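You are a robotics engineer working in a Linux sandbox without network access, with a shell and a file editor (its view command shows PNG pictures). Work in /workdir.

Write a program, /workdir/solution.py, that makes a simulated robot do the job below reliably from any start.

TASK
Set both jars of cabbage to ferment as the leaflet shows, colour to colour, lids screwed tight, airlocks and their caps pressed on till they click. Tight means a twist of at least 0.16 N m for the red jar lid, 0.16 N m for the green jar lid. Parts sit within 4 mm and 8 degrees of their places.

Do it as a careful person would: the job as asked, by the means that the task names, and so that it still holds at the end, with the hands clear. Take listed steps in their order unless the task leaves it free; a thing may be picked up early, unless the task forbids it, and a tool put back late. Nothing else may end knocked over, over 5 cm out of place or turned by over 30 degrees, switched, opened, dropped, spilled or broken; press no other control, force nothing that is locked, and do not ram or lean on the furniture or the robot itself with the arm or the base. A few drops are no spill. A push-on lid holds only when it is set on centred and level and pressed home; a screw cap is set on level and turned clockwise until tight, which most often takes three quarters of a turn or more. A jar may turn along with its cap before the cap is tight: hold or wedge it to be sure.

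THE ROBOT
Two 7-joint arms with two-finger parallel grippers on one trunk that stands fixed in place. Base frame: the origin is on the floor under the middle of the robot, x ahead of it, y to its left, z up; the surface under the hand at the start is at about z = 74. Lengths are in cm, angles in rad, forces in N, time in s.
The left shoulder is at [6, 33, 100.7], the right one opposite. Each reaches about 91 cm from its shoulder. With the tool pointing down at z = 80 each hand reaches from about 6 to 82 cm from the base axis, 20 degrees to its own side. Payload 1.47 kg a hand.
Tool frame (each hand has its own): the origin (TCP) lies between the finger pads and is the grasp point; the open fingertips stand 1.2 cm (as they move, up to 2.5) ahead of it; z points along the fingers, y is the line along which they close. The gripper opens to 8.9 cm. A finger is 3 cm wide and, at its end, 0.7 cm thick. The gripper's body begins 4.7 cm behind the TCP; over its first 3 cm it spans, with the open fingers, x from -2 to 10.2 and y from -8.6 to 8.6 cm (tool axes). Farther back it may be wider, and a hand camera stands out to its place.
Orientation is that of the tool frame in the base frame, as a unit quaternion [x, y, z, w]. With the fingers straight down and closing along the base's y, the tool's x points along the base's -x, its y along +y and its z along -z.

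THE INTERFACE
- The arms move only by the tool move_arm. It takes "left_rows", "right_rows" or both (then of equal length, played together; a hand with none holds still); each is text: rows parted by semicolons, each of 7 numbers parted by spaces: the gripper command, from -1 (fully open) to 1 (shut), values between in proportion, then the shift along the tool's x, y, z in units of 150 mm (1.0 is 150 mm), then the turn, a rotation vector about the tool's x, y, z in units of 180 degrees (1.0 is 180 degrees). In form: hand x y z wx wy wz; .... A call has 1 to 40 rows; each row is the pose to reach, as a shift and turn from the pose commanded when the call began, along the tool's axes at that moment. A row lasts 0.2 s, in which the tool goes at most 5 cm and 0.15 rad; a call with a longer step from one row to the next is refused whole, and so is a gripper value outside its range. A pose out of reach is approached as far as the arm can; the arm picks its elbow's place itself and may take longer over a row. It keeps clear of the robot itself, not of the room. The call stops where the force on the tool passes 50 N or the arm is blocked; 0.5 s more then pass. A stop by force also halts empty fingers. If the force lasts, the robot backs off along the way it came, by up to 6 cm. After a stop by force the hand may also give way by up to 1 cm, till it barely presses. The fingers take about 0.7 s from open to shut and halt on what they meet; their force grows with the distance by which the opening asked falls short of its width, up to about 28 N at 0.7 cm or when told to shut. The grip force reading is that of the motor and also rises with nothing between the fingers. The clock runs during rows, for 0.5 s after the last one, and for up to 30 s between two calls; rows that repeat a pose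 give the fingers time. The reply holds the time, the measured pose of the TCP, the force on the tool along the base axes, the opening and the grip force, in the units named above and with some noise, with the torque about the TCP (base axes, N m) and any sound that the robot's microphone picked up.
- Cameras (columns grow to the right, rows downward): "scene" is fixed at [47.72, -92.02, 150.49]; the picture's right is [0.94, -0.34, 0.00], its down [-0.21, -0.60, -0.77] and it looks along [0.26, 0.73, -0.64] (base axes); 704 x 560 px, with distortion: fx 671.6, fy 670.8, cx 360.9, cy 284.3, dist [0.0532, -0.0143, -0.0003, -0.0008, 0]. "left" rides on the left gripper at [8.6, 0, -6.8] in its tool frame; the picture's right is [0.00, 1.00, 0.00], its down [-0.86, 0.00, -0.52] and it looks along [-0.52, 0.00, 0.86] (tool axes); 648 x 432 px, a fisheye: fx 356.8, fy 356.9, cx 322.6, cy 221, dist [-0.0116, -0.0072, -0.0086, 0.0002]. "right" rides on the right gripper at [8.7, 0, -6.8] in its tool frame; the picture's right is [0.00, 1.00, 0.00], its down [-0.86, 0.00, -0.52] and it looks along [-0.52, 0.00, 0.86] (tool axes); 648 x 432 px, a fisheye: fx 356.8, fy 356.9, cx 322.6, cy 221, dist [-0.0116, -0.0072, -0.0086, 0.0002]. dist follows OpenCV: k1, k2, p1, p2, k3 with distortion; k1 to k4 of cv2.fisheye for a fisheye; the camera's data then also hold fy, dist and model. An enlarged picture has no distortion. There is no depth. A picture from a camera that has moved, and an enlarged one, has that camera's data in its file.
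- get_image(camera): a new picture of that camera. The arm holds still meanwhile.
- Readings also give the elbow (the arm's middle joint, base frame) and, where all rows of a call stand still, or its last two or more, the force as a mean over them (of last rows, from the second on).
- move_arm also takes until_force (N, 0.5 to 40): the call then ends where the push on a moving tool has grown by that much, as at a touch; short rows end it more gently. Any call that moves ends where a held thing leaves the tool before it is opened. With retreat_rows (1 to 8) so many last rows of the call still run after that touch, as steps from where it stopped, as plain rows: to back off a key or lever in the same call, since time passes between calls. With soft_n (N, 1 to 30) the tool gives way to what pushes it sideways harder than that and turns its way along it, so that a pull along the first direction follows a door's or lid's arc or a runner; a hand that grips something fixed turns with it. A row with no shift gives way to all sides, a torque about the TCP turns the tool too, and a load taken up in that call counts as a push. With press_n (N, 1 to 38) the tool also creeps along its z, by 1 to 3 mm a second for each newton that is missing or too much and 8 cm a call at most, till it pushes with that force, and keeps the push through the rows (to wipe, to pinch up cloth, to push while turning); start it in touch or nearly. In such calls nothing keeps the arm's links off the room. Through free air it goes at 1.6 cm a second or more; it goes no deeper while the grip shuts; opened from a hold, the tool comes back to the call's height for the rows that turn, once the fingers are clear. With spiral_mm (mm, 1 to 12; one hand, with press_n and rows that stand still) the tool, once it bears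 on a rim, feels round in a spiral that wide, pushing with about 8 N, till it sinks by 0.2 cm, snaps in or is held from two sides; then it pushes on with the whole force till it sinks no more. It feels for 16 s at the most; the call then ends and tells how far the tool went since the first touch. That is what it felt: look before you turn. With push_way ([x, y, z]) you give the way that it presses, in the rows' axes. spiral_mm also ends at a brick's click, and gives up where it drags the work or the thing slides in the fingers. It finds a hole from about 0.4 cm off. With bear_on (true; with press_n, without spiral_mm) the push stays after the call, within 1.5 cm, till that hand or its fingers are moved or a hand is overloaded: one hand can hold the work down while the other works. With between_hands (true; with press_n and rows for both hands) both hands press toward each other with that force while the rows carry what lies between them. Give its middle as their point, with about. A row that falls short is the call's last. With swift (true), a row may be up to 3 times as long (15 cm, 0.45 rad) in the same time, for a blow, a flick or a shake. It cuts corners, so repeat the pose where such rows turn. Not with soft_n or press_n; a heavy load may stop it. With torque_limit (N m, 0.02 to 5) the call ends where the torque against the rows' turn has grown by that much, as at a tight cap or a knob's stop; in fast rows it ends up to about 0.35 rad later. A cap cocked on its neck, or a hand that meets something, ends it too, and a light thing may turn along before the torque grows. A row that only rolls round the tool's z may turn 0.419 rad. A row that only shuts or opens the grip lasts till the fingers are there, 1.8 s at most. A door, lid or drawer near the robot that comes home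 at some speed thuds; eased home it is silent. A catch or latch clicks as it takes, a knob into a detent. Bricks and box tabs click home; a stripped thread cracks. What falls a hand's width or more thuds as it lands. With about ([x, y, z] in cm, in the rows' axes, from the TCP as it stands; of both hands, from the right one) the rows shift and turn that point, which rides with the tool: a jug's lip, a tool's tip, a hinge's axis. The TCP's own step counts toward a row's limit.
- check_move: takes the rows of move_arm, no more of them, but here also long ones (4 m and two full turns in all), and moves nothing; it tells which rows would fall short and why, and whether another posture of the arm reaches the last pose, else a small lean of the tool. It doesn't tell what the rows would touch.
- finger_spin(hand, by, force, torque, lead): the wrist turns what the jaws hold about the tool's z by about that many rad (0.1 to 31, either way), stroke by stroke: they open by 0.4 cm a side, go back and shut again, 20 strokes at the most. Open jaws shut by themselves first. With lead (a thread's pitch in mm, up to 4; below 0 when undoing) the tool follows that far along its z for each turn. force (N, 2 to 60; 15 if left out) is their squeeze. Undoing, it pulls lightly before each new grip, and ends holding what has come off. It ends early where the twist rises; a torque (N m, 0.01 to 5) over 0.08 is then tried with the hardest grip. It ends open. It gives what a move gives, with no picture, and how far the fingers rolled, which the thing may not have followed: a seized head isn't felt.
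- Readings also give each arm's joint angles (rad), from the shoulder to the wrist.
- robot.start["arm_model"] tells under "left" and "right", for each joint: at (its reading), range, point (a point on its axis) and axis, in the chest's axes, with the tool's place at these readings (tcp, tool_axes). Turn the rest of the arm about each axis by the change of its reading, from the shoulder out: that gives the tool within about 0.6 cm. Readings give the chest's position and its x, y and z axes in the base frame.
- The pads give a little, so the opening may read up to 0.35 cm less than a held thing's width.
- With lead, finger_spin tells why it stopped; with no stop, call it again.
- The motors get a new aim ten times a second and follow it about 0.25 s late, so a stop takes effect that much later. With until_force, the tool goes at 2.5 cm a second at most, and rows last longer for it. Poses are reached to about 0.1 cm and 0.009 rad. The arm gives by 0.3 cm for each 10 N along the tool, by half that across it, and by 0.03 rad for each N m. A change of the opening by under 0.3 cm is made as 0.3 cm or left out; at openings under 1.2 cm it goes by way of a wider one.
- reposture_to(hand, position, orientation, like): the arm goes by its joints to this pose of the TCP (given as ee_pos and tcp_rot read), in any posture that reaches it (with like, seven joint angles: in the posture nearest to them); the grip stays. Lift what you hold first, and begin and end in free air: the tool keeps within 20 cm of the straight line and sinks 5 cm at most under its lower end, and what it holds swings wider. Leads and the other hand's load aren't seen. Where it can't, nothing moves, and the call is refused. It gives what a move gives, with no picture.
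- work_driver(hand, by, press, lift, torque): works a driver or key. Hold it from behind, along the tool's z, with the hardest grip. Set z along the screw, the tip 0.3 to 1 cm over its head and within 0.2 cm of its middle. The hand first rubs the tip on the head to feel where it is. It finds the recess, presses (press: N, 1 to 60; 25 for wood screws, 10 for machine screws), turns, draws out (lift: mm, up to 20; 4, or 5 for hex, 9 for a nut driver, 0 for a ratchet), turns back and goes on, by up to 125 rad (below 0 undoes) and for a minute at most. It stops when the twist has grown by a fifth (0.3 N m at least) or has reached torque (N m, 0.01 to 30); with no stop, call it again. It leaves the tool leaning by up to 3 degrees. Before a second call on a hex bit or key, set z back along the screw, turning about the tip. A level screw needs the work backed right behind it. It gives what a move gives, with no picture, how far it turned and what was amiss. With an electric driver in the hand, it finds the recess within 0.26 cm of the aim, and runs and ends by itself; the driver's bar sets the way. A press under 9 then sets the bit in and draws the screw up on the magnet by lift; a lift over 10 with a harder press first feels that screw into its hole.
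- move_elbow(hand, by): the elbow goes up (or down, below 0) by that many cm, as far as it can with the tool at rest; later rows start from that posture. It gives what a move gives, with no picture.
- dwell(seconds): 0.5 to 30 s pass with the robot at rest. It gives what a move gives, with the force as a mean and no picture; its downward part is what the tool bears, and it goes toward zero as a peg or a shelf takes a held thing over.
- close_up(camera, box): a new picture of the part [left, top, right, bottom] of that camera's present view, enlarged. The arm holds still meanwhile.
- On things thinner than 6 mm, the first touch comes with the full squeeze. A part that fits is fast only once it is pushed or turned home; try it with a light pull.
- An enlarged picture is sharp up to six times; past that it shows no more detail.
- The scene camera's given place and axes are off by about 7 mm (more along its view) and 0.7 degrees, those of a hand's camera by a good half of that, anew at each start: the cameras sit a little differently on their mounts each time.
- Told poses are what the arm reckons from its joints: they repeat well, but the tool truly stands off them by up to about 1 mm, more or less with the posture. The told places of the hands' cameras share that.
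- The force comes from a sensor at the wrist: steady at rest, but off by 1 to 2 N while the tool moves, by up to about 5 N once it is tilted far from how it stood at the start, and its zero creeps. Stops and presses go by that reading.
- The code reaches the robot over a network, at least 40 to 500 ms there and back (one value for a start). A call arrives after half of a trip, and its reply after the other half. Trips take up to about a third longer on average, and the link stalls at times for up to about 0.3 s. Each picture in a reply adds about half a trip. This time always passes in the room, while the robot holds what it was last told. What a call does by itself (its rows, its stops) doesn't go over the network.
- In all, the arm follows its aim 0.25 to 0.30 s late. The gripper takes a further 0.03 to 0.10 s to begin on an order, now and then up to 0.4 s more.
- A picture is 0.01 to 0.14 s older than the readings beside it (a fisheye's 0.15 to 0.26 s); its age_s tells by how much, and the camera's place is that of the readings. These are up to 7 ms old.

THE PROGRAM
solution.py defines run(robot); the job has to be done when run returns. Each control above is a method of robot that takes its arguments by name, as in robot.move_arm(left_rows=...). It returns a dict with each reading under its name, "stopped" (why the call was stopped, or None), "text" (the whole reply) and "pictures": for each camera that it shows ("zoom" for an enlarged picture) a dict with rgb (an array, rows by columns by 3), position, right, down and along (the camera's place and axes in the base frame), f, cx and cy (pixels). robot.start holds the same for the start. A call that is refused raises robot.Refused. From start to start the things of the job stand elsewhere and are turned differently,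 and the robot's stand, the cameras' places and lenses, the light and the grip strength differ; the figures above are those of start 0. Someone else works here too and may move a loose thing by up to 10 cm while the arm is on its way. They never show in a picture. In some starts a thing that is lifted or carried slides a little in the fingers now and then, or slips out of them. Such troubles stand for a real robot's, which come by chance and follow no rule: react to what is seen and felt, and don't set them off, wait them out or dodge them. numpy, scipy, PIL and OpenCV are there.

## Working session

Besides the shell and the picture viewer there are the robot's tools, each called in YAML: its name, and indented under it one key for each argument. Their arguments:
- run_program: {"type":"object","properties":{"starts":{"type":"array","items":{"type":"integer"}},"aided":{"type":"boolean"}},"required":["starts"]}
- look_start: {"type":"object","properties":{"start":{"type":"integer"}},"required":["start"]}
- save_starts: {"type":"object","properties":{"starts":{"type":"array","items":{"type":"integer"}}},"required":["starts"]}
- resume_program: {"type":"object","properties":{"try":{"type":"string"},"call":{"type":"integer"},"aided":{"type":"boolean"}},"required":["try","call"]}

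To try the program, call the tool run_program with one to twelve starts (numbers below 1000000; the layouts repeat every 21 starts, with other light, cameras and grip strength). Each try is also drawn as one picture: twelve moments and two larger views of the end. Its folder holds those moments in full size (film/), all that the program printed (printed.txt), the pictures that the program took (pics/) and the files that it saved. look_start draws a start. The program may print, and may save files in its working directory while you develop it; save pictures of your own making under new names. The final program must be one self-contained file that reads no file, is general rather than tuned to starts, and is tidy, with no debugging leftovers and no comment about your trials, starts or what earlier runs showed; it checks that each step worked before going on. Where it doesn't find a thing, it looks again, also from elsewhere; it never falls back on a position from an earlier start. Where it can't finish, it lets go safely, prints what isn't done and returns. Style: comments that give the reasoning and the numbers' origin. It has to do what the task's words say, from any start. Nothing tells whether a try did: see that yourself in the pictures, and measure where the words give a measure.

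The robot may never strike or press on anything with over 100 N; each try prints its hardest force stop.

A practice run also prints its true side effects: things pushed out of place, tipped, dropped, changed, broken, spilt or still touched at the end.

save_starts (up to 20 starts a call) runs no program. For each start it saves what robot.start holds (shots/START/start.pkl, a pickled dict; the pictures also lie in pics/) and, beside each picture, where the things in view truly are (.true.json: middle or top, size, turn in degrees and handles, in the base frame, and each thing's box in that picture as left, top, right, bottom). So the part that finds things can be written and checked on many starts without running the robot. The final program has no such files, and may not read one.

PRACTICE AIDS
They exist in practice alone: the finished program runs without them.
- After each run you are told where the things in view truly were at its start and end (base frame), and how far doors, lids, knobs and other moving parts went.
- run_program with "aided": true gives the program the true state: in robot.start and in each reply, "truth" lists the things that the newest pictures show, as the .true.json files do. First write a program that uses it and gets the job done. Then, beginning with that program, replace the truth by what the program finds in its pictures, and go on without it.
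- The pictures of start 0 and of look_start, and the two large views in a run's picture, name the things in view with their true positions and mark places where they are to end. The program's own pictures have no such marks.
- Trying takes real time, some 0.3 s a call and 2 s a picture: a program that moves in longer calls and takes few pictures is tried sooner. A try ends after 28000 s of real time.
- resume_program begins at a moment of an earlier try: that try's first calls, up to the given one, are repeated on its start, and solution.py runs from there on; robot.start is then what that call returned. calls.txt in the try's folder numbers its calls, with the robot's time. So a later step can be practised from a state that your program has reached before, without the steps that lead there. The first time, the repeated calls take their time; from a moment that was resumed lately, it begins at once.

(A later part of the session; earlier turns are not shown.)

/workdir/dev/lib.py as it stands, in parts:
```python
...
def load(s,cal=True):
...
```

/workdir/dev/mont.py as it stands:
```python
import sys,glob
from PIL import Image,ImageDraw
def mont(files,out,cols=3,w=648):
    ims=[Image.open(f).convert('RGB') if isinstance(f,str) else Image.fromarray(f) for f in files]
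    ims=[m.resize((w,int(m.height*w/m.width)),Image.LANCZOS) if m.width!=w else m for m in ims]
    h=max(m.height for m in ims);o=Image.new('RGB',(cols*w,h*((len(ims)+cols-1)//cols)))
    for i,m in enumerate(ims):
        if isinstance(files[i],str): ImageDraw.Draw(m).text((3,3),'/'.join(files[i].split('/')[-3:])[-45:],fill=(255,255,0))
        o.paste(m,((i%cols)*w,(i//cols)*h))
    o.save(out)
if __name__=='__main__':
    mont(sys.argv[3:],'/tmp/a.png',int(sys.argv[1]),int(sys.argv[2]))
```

```bash
cd /workdir && grep -v "^[0-9]* c[0-9]*   \." runs/014_start5/log.txt | cut -c1-170 | head -70; echo; tail -n 45 runs/014_start5/log.txt | head -16 | cut -c1-200
```

```text
77 c31 ==== STEP jar red
112 c36 locate red jar 0.47 d -0.1 -0.1 0.0 at 58.0 9.2 82.5 t0 err -0.02 -0.13 0.05 t0
112 c36 PLAN red jar right tilt 0 hold 0 w6.0 open 7.6 final True cost 0.0
120 c40 pick red jar 0.47 n88 d 0.02 -0.03 -0.11 r0.2 at 58.0 9.1 82.3 t0 err 0.00 -0.17 -0.06 t0
143 c48 sight_base stand 0.94 n171 d 0.09 -0.01 0.02 r0.0 at 64.5 -13.0 75.6 t0 err 0.24 -0.13 0.02 t0
143 c49 measure_hold red jar 0.57 n63 d 0.16 -0.05 0.18 r0.0 at 69.4 -11.0 87.1 t0 err 0.23 -0.17 0.16 t0
143 c49 measure_hold red jar 0.59 n62 d 0.18 0.11 0.20 r1.2 at 69.4 -10.9 87.1 t1 err 0.23 -0.15 0.18 t0
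159 c56 confirm red jar 0.46 n88 d 0.01 -0.10 -0.21 r1.0 at 65.5 -7.1 81.9 t1 err 0.16 -0.29 -0.14 t0
159 c56 ==== STEP jar green
166 c61 locate green jar 0.56 d 0.0 0.0 -0.0 at 49.3 -48.5 82.5 t0 err 0.15 -0.16 0.05 t0
166 c61 PLAN green jar right tilt 0 hold 0 w6.0 open 7.6 final True cost 0.0
169 c63 pick green jar 0.46 n88 d -0.03 0.05 0.03 r0.2 at 49.2 -48.4 82.5 t0 err 0.11 -0.13 0.08 t0
187 c71 sight_base stand 0.83 n194 d -0.10 -0.01 -0.03 r0.0 at 64.4 -13.0 75.6 t0 err 0.14 -0.14 -0.01 t0
187 c72 measure_hold green jar 0.65 n121 d -0.10 -0.07 0.12 r0.0 at 59.6 -13.4 87.0 t0 err 0.19 -0.17 0.18 t0
187 c72 measure_hold green jar 0.65 n121 d -0.16 -0.07 0.12 r0.4 at 59.6 -13.4 87.0 t0 err 0.18 -0.17 0.18 t0
202 c78 confirm green jar 0.50 n87 d -0.29 0.21 0.07 r2.1 at 63.5 -19.1 82.1 t2 err 0.13 -0.09 0.11 t0
202 c78 ==== STEP weight red
210 c83 locate weight 0.66 d -0.0 0.0 0.1 at 49.7 5.9 76.4 t29 err 0.04 0.02 0.07 t29
210 c83 PLAN weight right tilt 29 hold -7 w0.8 open 1.6 final True cost 0.5
220 c88 pick weight 0.71 n61 d 0.06 -0.08 -0.05 r0.3 at 49.8 5.8 76.3 t29 err 0.10 -0.06 0.02 t29
234 c96 sight_base red jar 0.41 n202 d 0.09 -0.08 -0.03 r1.6 at 65.5 -7.0 82.0 t0 err 0.19 -0.16 0.04 t0
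234 c97 measure_hold weight 0.70 n47 d 0.24 -0.13 0.12 r0.0 at 69.6 -15.1 91.4 t0 err 0.27 -0.18 0.08 t1
234 c97 measure_hold weight 0.73 n46 d 0.25 -0.11 0.08 r1.9 at 69.6 -15.1 91.3 t2 err 0.26 -0.21 0.04 t1
251 c103 confirm weight 0.80 n61 d -0.02 -0.05 0.03 r0.3 at 65.5 -7.0 87.1 t0 err 0.17 -0.21 0.08 t0
251 c103 ==== STEP weight green
260 c108 locate weight 0.62 d 0.1 0.0 0.0 at 45.0 -24.0 75.6 t0 err 0.21 -0.11 0.05 t0
260 c108 PLAN weight right tilt 0 hold 0 w0.8 open 1.6 final True cost 0.1
265 c110 pick weight 0.68 n62 d 0.01 0.00 0.00 r0.3 at 45.0 -24.0 75.6 t0 err 0.22 -0.10 0.05 t0
279 c118 sight_base green jar 0.35 n190 d 0.10 0.10 0.01 r0.2 at 63.7 -19.1 82.1 t0 err 0.29 -0.08 0.05 t0
279 c119 measure_hold weight 0.71 n46 d 0.25 -0.09 0.07 r0.0 at 55.9 -17.3 91.4 t0 err 0.23 -0.17 -0.06 t0
279 c119 measure_hold weight 0.70 n47 d 0.27 -0.06 0.07 r2.3 at 55.9 -17.3 91.4 t2 err 0.21 -0.19 -0.05 t0
300 c127 confirm weight 0.66 n61 d -0.01 0.02 -0.02 r0.2 at 63.7 -19.1 87.0 t0 err 0.18 -0.17 0.03 t0
300 c127 ==== STEP lid red
307 c132 locate red lid 0.94 d -0.0 0.1 -0.0 at 61.1 -47.5 76.9 t0 err 0.08 -0.16 -0.00 t0
307 c132 PLAN red lid right tilt 0 hold 0 w5.95 open 7.6 final True cost 0.5
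311 c135 pick red lid 0.94 n68 d -0.03 0.03 0.00 r0.2 at 61.0 -47.4 76.9 t0 err 0.05 -0.13 0.00 t0
327 c143 sight_base red jar 0.30 n188 d -0.06 0.02 0.01 r0.1 at 65.4 -6.9 82.1 t0 err 0.23 -0.14 0.05 t0
327 c144 measure_hold red lid 0.96 n59 d 0.01 -0.24 -0.00 r0.0 at 61.4 -1.1 91.0 t0 err 0.18 -0.22 0.01 t0
327 c144 measure_hold red lid 0.96 n59 d 0.01 -0.24 0.00 r0.1 at 61.4 -1.1 91.0 t0 err 0.18 -0.22 0.02 t0
375 c151 confirm red lid 0.94 n68 d -0.02 0.08 0.06 r3.4 at 65.4 -6.9 88.9 t0 err 0.21 -0.16 0.08 t0
375 c151 ==== STEP lid green
384 c155 locate green lid 0.88 d 0.0 -0.0 0.0 at 48.5 -3.6 75.3 t0 err 0.10 -0.10 0.00 t0
384 c155 PLAN green lid right tilt 0 hold 0 w5.95 open 7.6 final True cost 0.5
388 c157 pick green lid 0.91 n68 d 0.06 -0.03 0.05 r0.2 at 48.6 -3.6 75.3 t0 err 0.16 -0.13 0.05 t0
396 c161 SETBACK stopped (right hand): the held thing left the tool; the commanded pose is now the measured one
402 c164 SETBACK the green lid slipped out of the fingers
402 c164 Traceback (most recent call last):
  File "solution.py", line 1450, in install
    self.insert(move, colour)
    ~~~~~~~~~~~^^^^^^^^^^^^^^
  File "solution.py", line 1379, in insert
    T, agreed = self.sight_base(hand, shifted(end, over + UP * 0.8) @ inverse(hand.hold), base)
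                ~~~~~~~~~~~~~~~^^^^^^^^^^^^^^^^^^^^^^^^^^^^^^^^^^^^^^^^^^^^^^^^^^^^^^^^^^^^^^^^
  File "solution.py", line 1369, in sight_base
    hand.travel(q[k])
    ~~~~~~~~~~~^^^^^^
  File "solution.py", line 1114, in travel
    raise Setback(self.stopped)
<run_path>.Setback: stopped (right hand): the held thing left the tool; the commanded pose is now the measured one

During handling of the above exception, another exception occurred:

Traceback (most recent call last):
  File "solution.py", line 1567, in run
    try: _run(R)
         ~~~~^^^
  File "solution.py", line 1476, in run
    Job(robot).run()
    ~~~~~~~~~~~~~~^^
  File "solution.py", line 1470, in run

396 c161 SETBACK stopped (right hand): the held thing left the tool; the commanded pose is now the measured one
397 c162   . r repo 44.38 -6.52 86.50 F -0.5 -0.1 0.4 M -0.01 -0.07 0.00 w 0.0
400 c163   . r repo 56.21 -34.05 88.06 F 0.2 -0.2 0.2 M 0.00 0.02 0.01 w 0.0
402 c164   . r repo 56.16 -34.09 81.07 F -0.1 -0.1 0.0 M -0.02 -0.04 0.01 w 0.0
402 c164 SETBACK the green lid slipped out of the fingers
402 c164 Traceback (most recent call last):
  File "solution.py", line 1450, in install
    self.insert(move, colour)
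    ~~~~~~~~~~~^^^^^^^^^^^^^^
  File "solution.py", line 1379, in insert
    T, agreed = self.sight_base(hand, shifted(end, over + UP * 0.8) @ inverse(hand.hold), base)
                ~~~~~~~~~~~~~~~^^^^^^^^^^^^^^^^^^^^^^^^^^^^^^^^^^^^^^^^^^^^^^^^^^^^^^^^^^^^^^^^
  File "solution.py", line 1369, in sight_base
    hand.travel(q[k])
    ~~~~~~~~~~~^^^^^^
  File "solution.py", line 1114, in travel
```

```bash
cd /workdir && awk '/STEP airlock red/{f=1} f' runs/014_start7/log.txt | cut -c1-190 | head -45
```

```text
426 c189 ==== STEP airlock red
429 c190   . r repo 37.62 -36.18 114.39 F 0.2 0.3 -0.5 M -0.04 0.02 0.01 w 7.64
430 c191   . l repo 45.00 29.02 88.23 F 0.1 -0.1 0.4 M 0.01 0.00 0.01 w 7.64
433 c193   . l repo 42.36 26.45 88.22 F 0.0 -0.3 0.1 M 0.04 0.00 0.01 w 7.64
433 c194 locate red airlock 0.91 d -0.0 0.0 -0.0 at 43.2 28.3 75.6 t90 err -0.10 -0.14 -0.00 t90
433 c194 PLAN red airlock right tilt 45 hold -45 w3.2 open 4.8 final True cost 0.6
436 c195   . l repo 37.61 36.16 114.50 F 0.1 -0.4 0.1 M 0.07 0.01 0.01 w 7.64
437 c196   . r move 37.64 -36.15 114.40 F 0.2 0.2 -0.2 M -0.02 0.04 0.01 w 4.83
440 c197   . r repo 46.22 22.80 81.39 F 0.1 0.4 -0.5 M 0.01 0.05 0.04 w 4.83
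440 c198 pick red airlock 0.88 n51 d 0.05 0.20 0.05 r0.1 at 43.2 28.5 75.6 t90 err -0.05 0.06 0.04 t90
444 c199   . r move 44.09 26.49 77.12 F 0.0 0.6 -0.7 M 0.01 0.03 0.03 w 4.83 un=6
445 c200   . r move 44.10 26.48 77.12 F -0.1 0.2 -0.6 M 0.04 0.03 0.01 w 3.19
446 c201   . r move 44.09 26.49 80.13 F 0.1 0.4 -1.1 M 0.05 0.05 0.04 w 3.19
449 c202   . r repo 60.82 14.33 103.95 F 0.2 0.5 -0.5 M -0.05 0.00 -0.04 w 3.19
450 c203   . r repo 63.98 12.68 98.50 F -0.3 -0.1 0.3 M 0.03 0.02 0.03 w 3.19
456 c205   . r move 60.07 6.64 96.30 F 0.4 0.6 0.0 M -0.06 0.06 -0.08 w 3.19
456 c206 sight_base red lid 0.84 n137 d 0.20 0.38 0.07 r3.3 at 65.6 12.4 88.9 t0 err 0.07 0.08 0.09 t0
456 c207 measure_hold red airlock 0.71 n38 d 0.00 0.14 -0.13 r0.0 at 61.4 6.1 94.2 t0 err 0.01 0.11 0.01 t0
456 c207 measure_hold red airlock 0.72 n38 d -0.02 0.15 -0.13 r0.9 at 61.4 6.1 94.2 t1 err 0.04 0.10 0.01 t0
462 c208   . r move 64.20 12.91 96.64 F 0.2 0.5 -0.5 M -0.06 -0.01 -0.05 w 3.19
463 c209   . r move 64.16 12.76 96.18 F 0.3 0.7 -0.1 M -0.08 0.03 -0.08 w 3.19
464 c210   . r move 64.24 12.84 96.16 F 0.4 0.1 -0.3 M -0.04 0.02 -0.03 w 3.19
468 c211   . r move 64.21 12.83 94.81 F 0.1 0.2 0.6 M -0.04 0.00 -0.01 w 3.19 un=3 stopped=FORCE
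471 c212   . r move 64.24 12.88 94.78 F -3.3 -2.3 13.3 M -0.27 0.10 -0.06 w 3.19 un=15
473 c213   . r move 64.19 12.86 94.79 F 0.2 0.3 -0.1 M -0.04 0.02 -0.04 w 4.79
475 c214   . r move 60.77 14.22 97.16 F 0.6 0.3 -0.3 M -0.04 0.03 -0.04 w 4.79
476 c215   . r move 60.77 14.24 97.19 F 0.1 0.3 -0.2 M -0.03 0.00 -0.02 w 2.28
478 c216   . r move 64.99 12.73 99.79 F 0.8 0.3 -0.2 M -0.04 0.05 -0.06 w 2.28
484 c217   . r move 64.96 12.68 99.02 F -1.2 -0.9 17.8 M -0.29 -0.06 -0.08 w 2.32 un=36
485 c218   . r move 64.92 12.65 99.07 F 0.7 1.7 7.2 M -0.03 -0.15 -0.06 w 2.28
485 c218 SETBACK the red airlock did not click
488 c219   . r repo 37.59 -36.22 114.37 F 0.2 0.1 -0.8 M 0.01 0.05 0.02 w 2.28
490 c220   . l repo 63.91 19.48 103.15 F 0.1 1.2 0.6 M -0.10 0.03 -0.02 w 7.64
492 c222   . l repo 62.59 11.64 105.10 F 0.3 0.4 0.1 M -0.05 0.03 -0.01 w 7.64
492 c223 locate red airlock 0.58 d -0.2 -0.2 -0.0 at 65.4 12.2 92.7 t1 err -0.12 -0.13 -0.01 t0
492 c223 PLAN red airlock left tilt 1 hold 0 w3.2 open 4.8 final True cost 0.0
494 c224   . l move 62.55 11.62 105.11 F 0.0 0.1 0.1 M -0.02 -0.03 0.01 w 4.83
496 c225   . l repo 65.28 12.04 101.11 F -0.1 -0.2 0.1 M 0.05 -0.02 0.02 w 4.83
496 c226 pick red airlock 0.61 n36 d -0.02 -0.01 -0.01 r0.6 at 65.4 12.2 92.7 t1 err -0.11 -0.11 -0.02 t0
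500 c227   . l move 65.29 12.11 94.35 F 0.0 -0.4 0.6 M 0.07 -0.03 0.01 w 4.83 un=6
502 c228   . l move 65.31 12.16 94.40 F 0.4 0.8 0.0 M 0.05 0.01 0.01 w 3.15
503 c229   . l move 65.30 12.14 97.38 F 0.2 -0.3 -0.4 M 0.03 0.01 0.00 w 3.12
505 c230   . l move 63.59 14.41 96.11 F 0.0 -0.4 -0.2 M 0.08 -0.01 0.02 w 3.12
508 c232   . l move 61.54 6.35 96.10 F 0.2 -0.3 -0.1 M 0.04 0.02 0.01 w 3.12
508 c233 sight_base red lid 0.88 n143 d -0.18 -0.20 -0.01 r0.3 at 65.4 12.2 88.9 t0 err -0.11 -0.13 0.08 t0
```

```bash
cd /workdir && awk '/STEP lid green/{f=1} f' runs/014_start5/log.txt | cut -c1-190 | head -16; echo; grep -B14 -m1 "held thing left" runs/014_start3/log.txt | cut -c1-190; echo;  grep -v "^[0-9]* c[0-9]*   \." runs/014_start3/log.txt | grep "^[0-9]" | cut -c1-150; echo; grep -v "^[0-9]* c[0-9]*   \." runs/014_start11/log.txt | grep "^[0-9]" | cut -c1-150 | tail -42
```

```text
375 c151 ==== STEP lid green
382 c152   . r move 49.53 -1.25 87.26 F -0.1 -0.2 0.2 M 0.01 -0.04 0.01 w 7.68
384 c154   . r repo 47.74 -6.79 87.09 F 0.1 -0.5 0.3 M 0.02 0.01 0.02 w 7.68
384 c155 locate green lid 0.88 d 0.0 -0.0 0.0 at 48.5 -3.6 75.3 t0 err 0.10 -0.10 0.00 t0
384 c155 PLAN green lid right tilt 0 hold 0 w5.95 open 7.6 final True cost 0.5
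388 c156   . r repo 48.51 -3.62 81.15 F -0.2 -0.4 0.2 M 0.02 -0.03 0.01 w 7.68
388 c157 pick green lid 0.91 n68 d 0.06 -0.03 0.05 r0.2 at 48.6 -3.6 75.3 t0 err 0.16 -0.13 0.05 t0
391 c158   . r move 48.52 -3.62 76.50 F 0.0 -0.4 0.4 M 0.02 -0.01 0.01 w 7.68 un=6
393 c159   . r move 48.52 -3.63 76.53 F 0.0 -0.3 0.4 M 0.01 0.00 0.01 w 5.85
395 c160   . r move 48.51 -3.53 79.54 F 0.1 -0.3 -0.5 M 0.01 0.00 0.00 w 5.31
396 c161   . r repo 48.50 -3.58 79.54 F 0.0 0.1 0.1 M -0.04 0.00 0.00 w 0.0 stopped= the held thing left the tool; the commanded pos stopped (right hand)=the held thing left the tool; the co
396 c161 SETBACK stopped (right hand): the held thing left the tool; the commanded pose is now the measured one
397 c162   . r repo 44.38 -6.52 86.50 F -0.5 -0.1 0.4 M -0.01 -0.07 0.00 w 0.0
400 c163   . r repo 56.21 -34.05 88.06 F 0.2 -0.2 0.2 M 0.00 0.02 0.01 w 0.0
402 c164   . r repo 56.16 -34.09 81.07 F -0.1 -0.1 0.0 M -0.02 -0.04 0.01 w 0.0
402 c164 SETBACK the green lid slipped out of the fingers

335 c135   . r repo 59.03 -13.42 83.81 F 0.8 -0.9 0.1 M 0.06 0.07 0.06 w 1.6
335 c136 locate weight 0.00 d -0.5 -0.2 -0.1 at 56.7 -6.2 75.4 t32 err 2.98 -8.08 -0.09 t0
339 c137   . r repo 37.59 -36.23 114.40 F 0.0 0.3 -0.1 M -0.06 -0.02 0.00 w 1.6
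341 c138   . l repo 53.68 7.31 86.17 F 0.0 0.4 0.2 M -0.06 0.00 -0.01 w 1.6
344 c140   . l repo 54.31 1.49 87.49 F 0.2 0.7 0.5 M -0.12 0.03 0.02 w 1.6
344 c141 locate weight 0.64 d 0.1 -0.0 0.0 at 53.7 1.8 75.6 t0 err -0.03 -0.07 0.05 t0
344 c141 PLAN weight right tilt 0 hold 0 w0.8 open 1.6 final True cost 0.1
348 c142   . l repo 37.65 36.19 114.42 F 0.3 0.8 0.4 M -0.11 0.06 -0.01 w 1.6
350 c143   . r repo 53.66 1.83 82.09 F -0.5 -0.4 -0.2 M 0.05 -0.10 0.01 w 1.6
350 c144 pick weight 0.75 n62 d -0.04 0.01 0.01 r0.3 at 53.6 1.8 75.6 t0 err -0.06 -0.06 0.06 t0
353 c145   . r move 53.66 1.81 77.94 F -0.1 0.1 -0.4 M -0.03 -0.05 0.01 w 1.6 un=6
355 c146   . r move 53.66 1.81 77.97 F 0.0 0.1 -0.2 M -0.03 -0.03 0.01 w 0.8
356 c147   . r move 53.72 1.78 80.96 F -0.1 0.4 -0.9 M -0.08 -0.04 0.00 w 0.8
358 c148   . r repo 53.72 1.75 97.96 F -0.5 0.6 -0.5 M -0.10 -0.11 0.01 w 0.0
359 c149   . r repo 53.74 1.75 97.91 F 0.0 -0.1 -0.2 M 0.00 -0.04 0.01 w 0.0 stopped= the held thing left the tool; the commanded pos heard=thud stopped (right hand)=the held thing left the 

74 c31 ==== STEP jar red
110 c35 locate red jar 0.58 d 0.0 -0.0 -0.0 at 94.2 33.1 77.0 t90 err -0.11 -0.12 -0.00 t90
110 c35 PLAN red jar left tilt 45 hold 135 w6.0 open 7.6 final False cost 6.4
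118 c38 pick red jar 0.83 n116 d -0.01 0.04 -0.04 r0.8 at 94.2 33.1 77.1 t89 err -0.12 -0.08 0.05 t90
135 c44 measure_hold red jar 0.79 n92 d -0.10 -0.03 -0.06 r0.0 at 64.3 21.9 81.5 t90 err -0.13 0.04 0.06 t90
135 c44 measure_hold red jar 0.80 n95 d -0.09 -0.15 -0.33 r2.4 at 64.3 21.8 81.5 t88 err -0.13 -0.08 0.06 t90
148 c52 locate red jar 0.69 d 0.0 -0.2 -0.0 at 64.4 21.8 78.6 t90 err -0.10 -0.07 -0.00 t90
148 c52 PLAN red jar right tilt 45 hold -45 w6.0 open 7.6 final True cost 0.8
156 c56 pick red jar 0.82 n116 d -0.02 0.04 0.14 r0.7 at 64.3 21.9 78.7 t91 err -0.15 -0.03 0.08 t90
166 c60 REFUSED reposture_to {'position': '67.34 1.17 87.33', 'like': '0.54 0.59 0.00 1.70 -1.24 0.39 -1.53'}
166 c60 SETBACK it found no way there; nothing moved
184 c64 sight_base stand 0.96 n191 d 0.02 0.11 0.02 r0.0 at 68.4 1.1 75.6 t0 err -0.10 0.08 0.02 t0
184 c65 measure_hold red jar 0.70 n108 d -0.11 -0.00 -0.02 r0.0 at 66.3 13.2 89.9 t0 err -0.13 0.03 0.05 t0
184 c65 measure_hold red jar 0.70 n104 d 0.02 0.00 0.06 r1.6 at 66.2 13.2 89.9 t2 err -0.19 0.03 0.13 t0
206 c72 confirm red jar 0.78 n116 d 0.16 0.04 0.11 r1.9 at 68.4 7.3 82.2 t1 err -0.21 0.18 0.18 t0
206 c72 ==== STEP jar green
220 c79 locate green jar 0.55 d -0.0 0.0 -0.0 at 79.8 6.8 80.9 t0 err -0.12 0.04 0.05 t0
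220 c79 PLAN green jar left tilt 30 hold 30 w7.0 open 8.6 final True cost 3.3
227 c83 pick green jar 0.51 n88 d -0.01 -0.00 0.02 r0.2 at 79.8 6.8 80.9 t0 err -0.14 0.04 0.07 t0
246 c92 sight_base stand 0.76 n186 d -0.01 -0.04 -0.02 r0.0 at 68.4 1.0 75.6 t0 err -0.11 0.04 0.01 t0
246 c93 measure_hold green jar 0.45 n73 d -0.05 -0.01 -0.08 r0.0 at 58.3 7.0 86.8 t0 err -0.08 0.15 -0.13 t0
246 c93 measure_hold green jar 0.40 n72 d -0.06 0.03 -0.10 r0.3 at 58.3 7.0 86.7 t1 err -0.08 0.17 -0.15 t0
266 c99 confirm green jar 0.56 n88 d -0.10 -0.09 -0.30 r1.3 at 68.3 -5.2 81.8 t1 err -0.05 0.01 -0.24 t0
266 c99 ==== STEP weight red
273 c104 locate weight 0.63 d -0.0 -0.0 -0.0 at 74.7 22.4 77.2 t0 err -0.12 -0.03 0.05 t0
273 c104 PLAN weight left tilt 0 hold 0 w0.8 open 1.6 final True cost 0.0
278 c107 pick weight 0.67 n62 d 0.02 0.01 0.04 r0.2 at 74.7 22.4 77.2 t0 err -0.10 -0.02 0.09 t0
293 c114 sight_base red jar 0.36 n187 d -0.02 -0.07 -0.05 r0.8 at 68.4 7.2 82.0 t0 err -0.23 0.11 0.03 t0
293 c115 measure_hold weight 0.82 n40 d -0.14 -0.04 0.02 r0.0 at 70.3 15.3 91.3 t0 err -0.15 0.05 0.01 t0
293 c115 measure_hold weight 0.85 n37 d -0.10 -0.11 0.01 r3.5 at 70.2 15.3 91.3 t3 err -0.16 0.07 -0.00 t0
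309 c121 confirm weight 0.76 n63 d 0.07 -0.08 0.07 r1.0 at 68.4 7.1 87.1 t0 err -0.06 -0.06 0.10 t0
309 c121 ==== STEP weight green
319 c127 locate weight 0.67 d -0.0 -0.0 -0.0 at 57.2 -6.0 75.6 t0 err -0.14 -0.03 0.05 t0
319 c127 PLAN weight right tilt 0 hold 0 w0.8 open 1.6 final True cost 0.1
328 c131 pick weight 0.00 n62 d 0.00 0.00 0.00 r0.0 at 57.2 -6.0 75.6 t0 err 3.46 -7.93 0.05 t0
328 c131 SETBACK the weight has moved
335 c136 locate weight 0.00 d -0.5 -0.2 -0.1 at 56.7 -6.2 75.4 t32 err 2.98 -8.08 -0.09 t0
344 c141 locate weight 0.64 d 0.1 -0.0 0.0 at 53.7 1.8 75.6 t0 err -0.03 -0.07 0.05 t0
344 c141 PLAN weight right tilt 0 hold 0 w0.8 open 1.6 final True cost 0.1
350 c144 pick weight 0.75 n62 d -0.04 0.01 0.01 r0.3 at 53.6 1.8 75.6 t0 err -0.06 -0.06 0.06 t0
359 c149 SETBACK stopped (right hand): the held thing left the tool; the commanded pose is now the measured one
361 c150 SETBACK the weight slipped out of the fingers
361 c150 Traceback (most recent call last):
361 c150 END cpu 45

302 c125 measure_hold weight 0.80 n41 d 0.01 0.09 -0.03 r0.0 at 64.1 4.1 91.2 t0 err 0.02 -0.04 0.09 t1
302 c125 measure_hold weight 0.82 n40 d 0.04 0.11 -0.08 r3.5 at 64.1 4.0 91.1 t3 err -0.02 -0.08 0.03 t1
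319 c132 confirm weight 0.66 n64 d 0.09 0.13 0.21 r0.9 at 66.2 -4.3 87.1 t0 err 0.06 -0.12 0.07 t0
319 c132 ==== STEP weight green
326 c137 locate weight 0.00 d -0.3 0.4 -0.1 at 56.6 -52.0 77.0 t32 err -9.51 -47.78 -9.99 t0
336 c142 locate weight 0.00 d 0.1 -0.1 -0.0 at 62.3 0.6 76.3 t83 err 5.14 -7.92 -0.79 t0
396 c170 locate weight 0.64 d 0.0 0.0 0.0 at 57.1 8.5 77.2 t0 err -0.11 -0.01 0.05 t0
396 c170 PLAN weight right tilt 0 hold 0 w0.8 open 1.6 final True cost 0.0
404 c174 pick weight 0.71 n63 d 0.09 -0.06 -0.01 r0.1 at 57.2 8.4 77.1 t0 err -0.02 -0.08 0.04 t0
416 c182 sight_base green jar 0.24 n235 d 0.04 0.08 -0.17 r3.1 at 65.4 -16.4 81.9 t0 err 0.27 0.04 -0.09 t180
416 c182 SETBACK the green jar is not where it was
422 c186 measure_hold weight 0.79 n40 d 0.01 0.04 -0.13 r0.0 at 57.0 13.4 80.1 t0 err 0.09 -0.13 -0.02 t0
422 c186 measure_hold weight 0.81 n39 d 0.07 0.09 -0.15 r4.6 at 57.0 13.3 80.0 t5 err 0.05 -0.16 -0.05 t0
437 c195 locate weight 0.62 d -0.1 0.1 -0.1 at 56.8 13.4 77.1 t0 err -0.05 0.01 0.05 t0
437 c195 PLAN weight right tilt 0 hold 0 w0.8 open 1.6 final True cost 0.0
443 c198 pick weight 0.67 n64 d 0.10 -0.09 -0.03 r0.1 at 56.9 13.3 77.1 t0 err 0.04 -0.08 0.02 t0
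457 c206 sight_base green jar 0.24 n235 d 0.01 0.08 -0.21 r3.5 at 65.3 -16.4 81.9 t0 err 0.24 0.04 -0.13 t180
457 c206 SETBACK the green jar is not where it was
463 c210 measure_hold weight 0.81 n39 d 0.01 0.01 -0.05 r0.0 at 57.0 13.4 80.2 t0 err 0.02 -0.15 0.02 t0
463 c210 measure_hold weight 0.80 n39 d 0.05 0.05 -0.07 r3.4 at 57.0 13.3 80.2 t4 err -0.01 -0.17 0.00 t0
479 c219 locate weight 0.62 d -0.1 0.2 0.0 at 56.9 13.5 77.1 t0 err -0.00 0.06 0.05 t0
479 c219 PLAN weight right tilt 0 hold 0 w0.8 open 1.6 final True cost 0.0
486 c222 pick weight 0.00 n64 d 0.00 0.00 0.00 r0.0 at 56.9 13.5 77.1 t0 err -7.80 1.46 0.05 t0
486 c222 SETBACK the weight has moved
495 c227 locate weight 0.00 d -0.4 0.4 -0.1 at 56.5 13.8 77.0 t32 err -8.17 1.81 -0.09 t0
503 c231 locate weight 0.61 d 0.0 -0.0 0.0 at 64.6 12.0 77.1 t0 err -0.08 -0.01 0.05 t0
503 c231 PLAN weight right tilt 7 hold 7 w0.8 open 1.6 final True cost 0.2
512 c235 pick weight 0.65 n64 d 0.07 -0.09 -0.02 r0.1 at 64.7 11.9 77.1 t0 err -0.01 -0.10 0.03 t0
525 c243 sight_base green jar 0.21 n240 d 0.01 -0.09 -0.00 r1.5 at 65.3 -16.5 82.1 t0 err 0.24 -0.13 0.08 t180
525 c243 SETBACK the green jar is not where it was
532 c247 measure_hold weight 0.81 n37 d -0.09 -0.02 0.01 r0.0 at 61.0 13.3 80.3 t0 err 0.09 -0.13 -0.01 t0
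532 c247 measure_hold weight 0.79 n37 d -0.06 -0.00 -0.02 r2.7 at 61.0 13.2 80.3 t3 err 0.07 -0.16 -0.04 t0
547 c256 locate weight 0.62 d -0.1 0.1 0.0 at 60.8 13.4 77.1 t0 err -0.06 0.03 0.05 t0
547 c256 PLAN weight right tilt 7 hold 7 w0.8 open 1.6 final True cost 0.0
553 c259 pick weight 0.66 n63 d 0.10 -0.09 -0.03 r0.2 at 60.9 13.3 77.1 t0 err 0.04 -0.07 0.02 t0
567 c267 sight_base green jar 0.27 n236 d -0.06 -0.08 -0.13 r1.9 at 65.3 -16.5 81.9 t0 err 0.18 -0.12 -0.06 t180
567 c268 measure_hold weight 0.80 n39 d -0.03 0.05 0.04 r0.0 at 69.3 -22.5 91.3 t0 err -0.04 -0.15 0.04 t0
567 c268 measure_hold weight 0.80 n37 d -0.00 0.06 -0.00 r2.7 at 69.2 -22.6 91.3 t3 err -0.08 -0.16 -0.01 t0
624 c312 SETBACK the weight does not go onto the green jar
627 c315 measure_hold weight 0.78 n39 d 0.04 0.01 -0.07 r0.0 at 57.0 13.3 80.1 t0 err 0.02 -0.10 0.06 t0
627 c315 measure_hold weight 0.77 n40 d 0.06 0.03 -0.12 r3.0 at 57.0 13.3 80.0 t3 err -0.02 -0.13 0.01 t0
635 c319 END cpu 54
```

```bash
cd /workdir && grep -v "^[0-9]* c[0-9]*   \." runs/014_start11/log.txt | grep "^[0-9]" | cut -c1-150 | head -24; ls runs/014_start11 | grep jar | tr '\n' ' '; python3 dev/mont.py 6 240 $(ls runs/014_start11/o*jar.jpg | head -24)
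```

```text
73 c31 ==== STEP jar red
108 c35 locate red jar 0.71 d 0.1 -0.0 0.0 at 58.2 44.7 77.5 t90 err -0.04 -0.02 0.03 t90
108 c35 PLAN red jar left tilt 30 hold 60 w7.0 open 8.6 final True cost 4.1
112 c38 pick red jar 0.39 n91 d -0.02 0.08 -0.03 r0.3 at 58.1 44.8 77.5 t90 err -0.09 0.06 0.00 t90
141 c47 sight_base stand 0.91 n146 d -0.03 0.10 -0.03 r0.1 at 65.7 -10.2 75.6 t0 err -0.09 0.09 -0.03 t0
141 c48 measure_hold red jar 0.57 n78 d 0.09 -0.16 -0.21 r0.0 at 68.2 -4.3 86.6 t0 err -0.02 -0.11 -0.14 t0
141 c48 measure_hold red jar 0.57 n78 d -0.39 0.38 0.01 r3.6 at 68.0 -4.1 86.8 t3 err -0.22 0.11 0.07 t0
206 c79 confirm red jar 0.38 n91 d -0.17 0.06 0.03 r2.6 at 66.1 -4.1 82.1 t2 err -0.10 0.02 0.05 t0
206 c79 ==== STEP jar green
218 c85 locate green jar 0.33 d 0.1 -0.1 0.3 at 71.9 -64.1 77.7 t88 err -0.14 -0.76 0.20 t90
218 c85 PLAN green jar right tilt 28 hold 60 w7.0 open 8.6 final True cost 4.1
224 c88 pick green jar 0.19 n90 d -0.03 -0.03 0.00 r0.2 at 71.8 -64.1 77.7 t87 err -0.19 -0.79 0.23 t90
241 c95 REFUSED reposture_to {'position': '52.70 -8.96 90.30', 'like': '0.22 0.29 0.00 2.60 -0.60 -0.83 0.17'}
241 c95 SETBACK it found no way there; nothing moved
256 c99 sight_base stand 0.88 n166 d -0.02 -0.04 0.05 r0.2 at 65.7 -10.2 75.6 t0 err -0.11 -0.05 0.03 t0
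256 c100 measure_hold green jar 0.17 n76 d 0.08 0.43 -0.15 r0.0 at 53.4 -8.0 84.7 t0 err -0.15 0.00 -0.84 t175
256 c100 measure_hold green jar 0.18 n77 d -0.03 0.34 -0.26 r0.7 at 53.4 -8.0 84.5 t1 err -0.20 -0.03 -0.95 t175
276 c108 confirm green jar 0.14 n90 d -0.04 0.09 0.04 r2.6 at 65.3 -16.4 82.1 t0 err 0.21 0.03 0.12 t180
276 c108 ==== STEP weight red
284 c113 locate weight 0.66 d 0.0 0.1 -0.0 at 56.9 -52.3 77.2 t0 err -0.09 -0.03 0.05 t0
284 c113 PLAN weight right tilt 7 hold 7 w0.8 open 1.6 final True cost 0.7
288 c116 pick weight 0.67 n63 d 0.02 0.01 -0.02 r0.1 at 56.9 -52.3 77.1 t0 err -0.08 -0.02 0.03 t0
302 c124 sight_base red jar 0.32 n181 d -0.01 -0.41 -0.17 r0.5 at 66.1 -4.4 81.9 t0 err -0.13 -0.33 -0.14 t0
302 c125 measure_hold weight 0.80 n41 d 0.01 0.09 -0.03 r0.0 at 64.1 4.1 91.2 t0 err 0.02 -0.04 0.09 t1
o000_locate_jar.jpg o001_locate_jar.jpg o002_pick_jar.jpg o005_measure_hold_jar.jpg o006_measure_hold_jar.jpg o007_confirm_jar.jpg o008_locate_jar.jpg o009_locate_jar.jpg o010_pick_jar.jpg o013_measure_hold_jar.jpg o014_measure_hold_jar.jpg o015_confirm_jar.jpg o019_sight_base_jar.jpg o020_sight_base_jar.jpg o031_sight_base_jar.jpg o032_sight_base_jar.jpg o038_sight_base_jar.jpg o039_sight_base_jar.jpg o050_sight_base_jar.jpg o051_sight_base_jar.jpg o057_sight_base_jar.jpg o058_sight_base_jar.jpg 
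```

View /tmp/a.png

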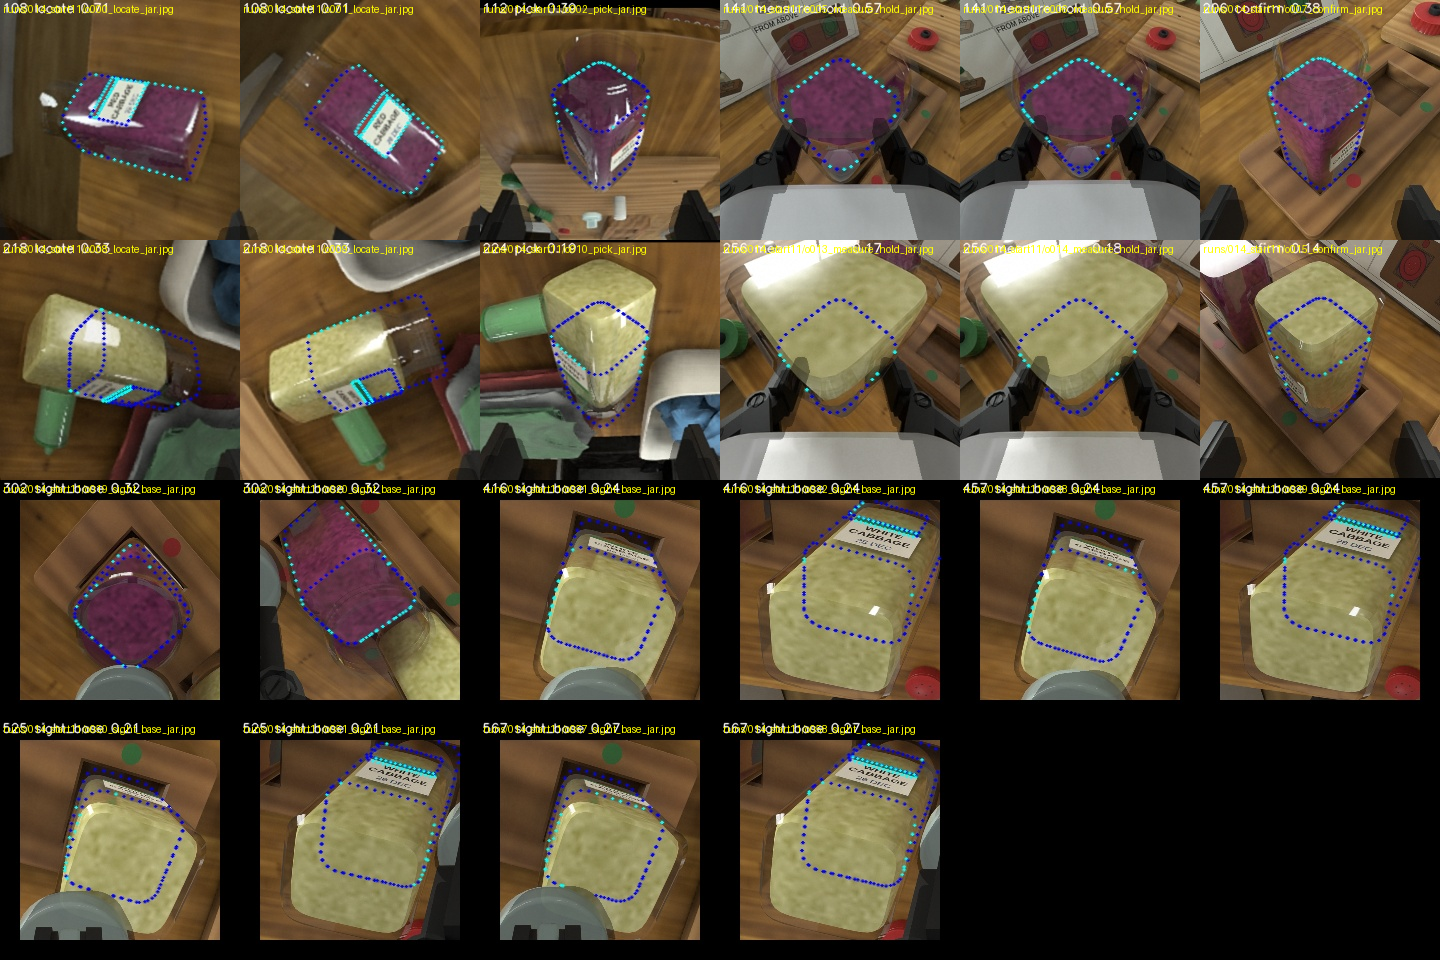

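```bash
cd /workdir && awk '$2=="c48"{f=1} $2=="c80"{f=0} f' runs/014_start11/log.txt | grep -E "un=|confirm" | cut -c1-130; grep -h -B2 -A3 " fing " runs/014_start*/log.txt | cut -c1-260; python3 - <<'E'
import pickle
for s in range(20):
    d=pickle.load(open(f'/workdir/data/{s}.pkl','rb'))
    print(s,[(t['name'][:1]+t['name'].split()[-1][:4],t['tilt']) for t in d['truth'] if t['tilt']>3 and any(k in t['name'] for k in('jar','weight','airlock'))])
E
```

```text
161 c52   . l move 65.44 -3.25 82.46 F 0.3 -0.5 -3.4 M -0.03 0.01 -0.03 w 6.96 un=3 stopped=FORCE
169 c57   . l move 65.55 -3.29 82.30 F 0.1 0.1 -4.9 M 0.00 0.00 -0.02 w 6.96 un=3 stopped=FORCE
176 c62   . l move 65.45 -3.16 82.54 F 0.9 -2.4 -3.9 M -0.11 -0.03 -0.05 w 6.96 un=3 stopped=FORCE
181 c65   . l move 65.40 -3.16 82.48 F 1.6 -1.7 -3.8 M -0.11 -0.05 -0.07 w 6.96 un=3 stopped=FORCE
188 c70   . l move 65.38 -3.20 82.51 F 2.3 0.6 -4.1 M 0.00 -0.08 -0.02 w 6.96 un=3 stopped=FORCE
194 c73   . l move 65.45 -3.36 82.38 F 0.4 0.2 -4.7 M -0.02 0.01 -0.06 w 6.96 un=3 stopped=FORCE
203 c76   . l move 65.54 -3.44 80.91 F 0.3 0.4 -3.9 M 0.03 0.05 -0.06 w 6.96 un=3 stopped=FORCE
206 c79 confirm red jar 0.38 n91 d -0.17 0.06 0.03 r2.6 at 66.1 -4.1 82.1 t2 err -0.10 0.02 0.05 t0
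332 c146   . r move 65.42 -6.75 91.79 F 0.1 -0.4 0.0 M 0.03 0.00 0.00 w 5.97
336 c147   . r move 65.39 -6.79 90.41 F 0.1 -0.9 0.2 M 0.08 0.08 0.01 w 5.97 un=3 stopped=FORCE
372 c148   . r fing 65.22 -6.80 90.16 F -0.2 -0.5 0.4 M 0.05 -0.03 0.01 w 7.35 by=10 stopped=the twist at the wrist rose to the torque asked  fingers rolled=6.266 strokes=5
374 c149   . r move 65.22 -6.80 90.16 F -0.3 -0.5 0.5 M 0.04 -0.05 0.01 w 7.68
375 c150   . r move 65.14 -6.78 93.86 F -0.5 0.0 0.3 M -0.04 -0.08 0.00 w 7.68
375 c151 confirm red lid 0.94 n68 d -0.02 0.08 0.06 r3.4 at 65.4 -6.9 88.9 t0 err 0.21 -0.16 0.08 t0
--
310 c159   . l move 65.45 12.08 91.90 F 0.3 -0.2 -0.1 M 0.02 0.03 0.01 w 5.93
314 c160   . l move 65.39 12.13 90.52 F 0.4 0.4 0.2 M -0.06 0.05 0.01 w 5.93 un=3 stopped=FORCE
350 c161   . l fing 65.45 12.10 90.20 F 0.1 -0.2 0.0 M 0.02 0.01 0.00 w 7.37 by=10 stopped=the twist at the wrist rose to the torque asked  fingers rolled=6.266 strokes=5
351 c162   . l move 65.45 12.10 90.20 F 0.2 -0.4 -0.1 M 0.06 0.03 0.00 w 7.64
353 c163   . l move 65.43 12.15 93.92 F 0.1 -0.2 -0.5 M 0.04 0.02 0.01 w 7.64
353 c164 confirm red lid 0.90 n68 d -0.07 0.06 0.02 r2.7 at 65.3 12.1 88.8 t0 err -0.10 -0.14 0.05 t0
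--
384 c184   . r move 66.47 -0.05 91.95 F 0.0 0.2 -0.1 M -0.03 0.02 0.01 w 5.89
388 c185   . r move 66.38 -0.11 90.49 F 0.2 -0.2 -0.4 M 0.00 0.06 0.01 w 5.89 un=3 stopped=FORCE
423 c186   . r fing 66.36 0.01 90.16 F 0.1 0.2 -0.4 M -0.03 0.01 0.01 w 7.33 by=10 stopped=the twist at the wrist rose to the torque asked  fingers rolled=6.091 strokes=5
424 c187   . r move 66.36 0.01 90.16 F 0.1 0.0 -0.6 M 0.01 0.02 0.01 w 7.64
426 c188   . r move 66.31 -0.03 93.77 F 0.4 0.4 -0.7 M -0.04 0.05 0.00 w 7.64
426 c189 confirm green lid 0.94 n68 d -0.65 -0.10 0.02 r0.9 at 65.8 -0.1 88.8 t0 err -0.04 0.09 0.04 t0Traceback (most recent call last):
  File "<stdin>", line 4, in <module>
KeyError: 'tilt'
```

```bash
cd /workdir && python3 - <<'E'
import pickle
for s in range(20):
    d=pickle.load(open(f'/workdir/data/{s}.pkl','rb'))
    print(s,[(t['name'][:1]+t['name'].split()[-1][:4],t['tilt']) for t in d['truth'] if t.get('tilt',0)>3 and any(k in t['name'] for k in('jar','weight','airlock'))])
print([t for t in d['truth'] if 'lid' in t['name']][:1],[t for t in d['truth'] if 'tilt' not in t][:2])
E
ls runs/014_start7; tail -5 runs/014_start7/calls.txt | cut -c1-300; cat runs/014_start7/printed.txt | head -20
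```

```text
0 [('rairl', 90), ('gairl', 90)]
1 [('rairl', 90), ('gairl', 90)]
2 [('gweig', 26), ('rairl', 90), ('gairl', 90)]
3 [('rjar', 90), ('rairl', 90), ('rcap', 37), ('gairl', 90)]
4 [('wjar', 90), ('rlid', 24), ('rairl', 90), ('gairl', 90)]
5 [('gweig', 29), ('rairl', 90), ('rcap', 31), ('gairl', 90)]
6 [('rairl', 90), ('gairl', 90), ('gcap', 39)]
7 [('rlid', 24), ('rairl', 90), ('rcap', 32), ('gairl', 90)]
8 [('gweig', 37), ('rairl', 90), ('gairl', 90)]
9 [('gweig', 37), ('gweig', 34), ('rairl', 90), ('gairl', 90)]
10 [('rjar', 90), ('rairl', 90), ('gairl', 94)]
11 [('rjar', 90), ('wjar', 90), ('rairl', 90), ('glid', 25), ('gairl', 90)]
12 [('gweig', 33), ('rairl', 90)]
13 [('rjar', 90), ('rairl', 90), ('glid', 23), ('gairl', 91)]
14 [('wjar', 90), ('rairl', 90), ('gairl', 90)]
15 [('wjar', 90), ('gweig', 26), ('rlid', 25), ('rairl', 90), ('gairl', 90)]
16 [('wjar', 85), ('rairl', 90), ('rcap', 37), ('gairl', 90), ('gcap', 29)]
17 [('gweig', 33), ('rlid', 24), ('rairl', 90), ('gairl', 90), ('gcap', 36)]
18 [('wjar', 90), ('gairl', 90)]
19 [('gweig', 41), ('rairl', 91), ('glid', 22), ('gairl', 90)]
[{'name': 'red jar lid', 'centre': [60.6, -39.9, 75.3], 'size': [6.0, 6.0, 2.6], 'yaw': -47.0, 'tilt': 0, 'foot_top_z': [74.0, 76.6]}] [{'name': 'blue t-shirt', 'centre': [88.3, -63.2, 77.5], 'corners': [[76.1, -61.1, 74.5], [85.6, -71.6, 76.3], [99.1, -65.4, 77.4], [85.9, -52.5, 75.2]], 'top_z': 84.2, 'own_corners': [[85.8, -65.9, 74.5], [86.9, -60.0, 74.5], [85.2, -54.1, 74.5], [92.8, -67.7, 74.5]], 'lies_open': 0.2, 'neck': [89.5, -61.9, 80.2]}]
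calls.txt
film
film.png
log.txt
o000_locate_jar.jpg
o001_locate_jar.jpg
o002_pick_jar.jpg
o003_sight_base_stand.jpg
o004_sight_base_stand.jpg
o005_measure_hold_jar.jpg
o006_measure_hold_jar.jpg
o007_confirm_jar.jpg
o008_locate_jar.jpg
o009_locate_jar.jpg
o010_pick_jar.jpg
o011_sight_base_stand.jpg
o012_sight_base_stand.jpg
o013_measure_hold_jar.jpg
o014_measure_hold_jar.jpg
o015_confirm_jar.jpg
o016_locate_weight.jpg
o017_locate_weight.jpg
o018_pick_weight.jpg
o019_sight_base_jar.jpg
o020_sight_base_jar.jpg
o021_measure_hold_weight.jpg
o022_measure_hold_weight.jpg
o023_confirm_weight.jpg
o024_locate_weight.jpg
o025_locate_weight.jpg
o026_pick_weight.jpg
o027_sight_base_jar.jpg
o028_sight_base_jar.jpg
o029_measure_hold_weight.jpg
o030_measure_hold_weight.jpg
o031_confirm_weight.jpg
o032_locate_lid.jpg
o033_locate_lid.jpg
o034_pick_lid.jpg
o035_sight_base_jar.jpg
o036_sight_base_jar.jpg
o037_measure_hold_lid.jpg
o038_measure_hold_lid.jpg
o039_confirm_lid.jpg
o040_locate_lid.jpg
o041_locate_lid.jpg
o042_pick_lid.jpg
o043_sight_base_jar.jpg
o044_sight_base_jar.jpg
o045_measure_hold_lid.jpg
o046_measure_hold_lid.jpg
o047_confirm_lid.jpg
o048_locate_airlock.jpg
o049_locate_airlock.jpg
o050_pick_airlock.jpg
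o051_sight_base_lid.jpg
o052_sight_base_lid.jpg
o053_measure_hold_airlock.jpg
o054_measure_hold_airlock.jpg
o055_locate_airlock.jpg
o056_locate_airlock.jpg
o057_pick_airlock.jpg
o058_sight_base_lid.jpg
o059_sight_base_lid.jpg
o060_measure_hold_airlock.jpg
o061_measure_hold_airlock.jpg
o062_locate_airlock.jpg
o063_locate_airlock.jpg
o064_pick_airlock.jpg
o065_sight_base_lid.jpg
o066_sight_base_lid.jpg
pics
printed.txt
solution.py
states.pkl
257 552.1 s close_up
258 554.7 s move_arm
259 555.1 s close_up
260 556.9 s reposture_to
261 558.4 s reposture_to
the red airlock did not click
the red airlock did not click
stopped (left hand): the held thing left the tool; the commanded pose is now the measured one
the red lid is not where it was
(j,kind,colour);return _install(j,kind,colour)
                                      ~~~~~~~~^^^^^^^^^^^^^^^
  File "solution.py", line 1464, in install
    self.put_down(move, move.ends[:0])
    ~~~~~~~~~~~~~^^^^^^^^^^^^^^^^^^^^^
  File "solution.py", line 1336, in put_down
    hand.travel(shifted(tool, UP * 3))
    ~~~~~~~~~~~^^^^^^^^^^^^^^^^^^^^^^^
  File "solution.py", line 1114, in travel
    raise Setback(self.stopped)
<run_path>.Setback: stopped (left hand): the force on the tool passed its limit at 72 N (the readings are from after the stop); the commanded pose is now the measured one
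```

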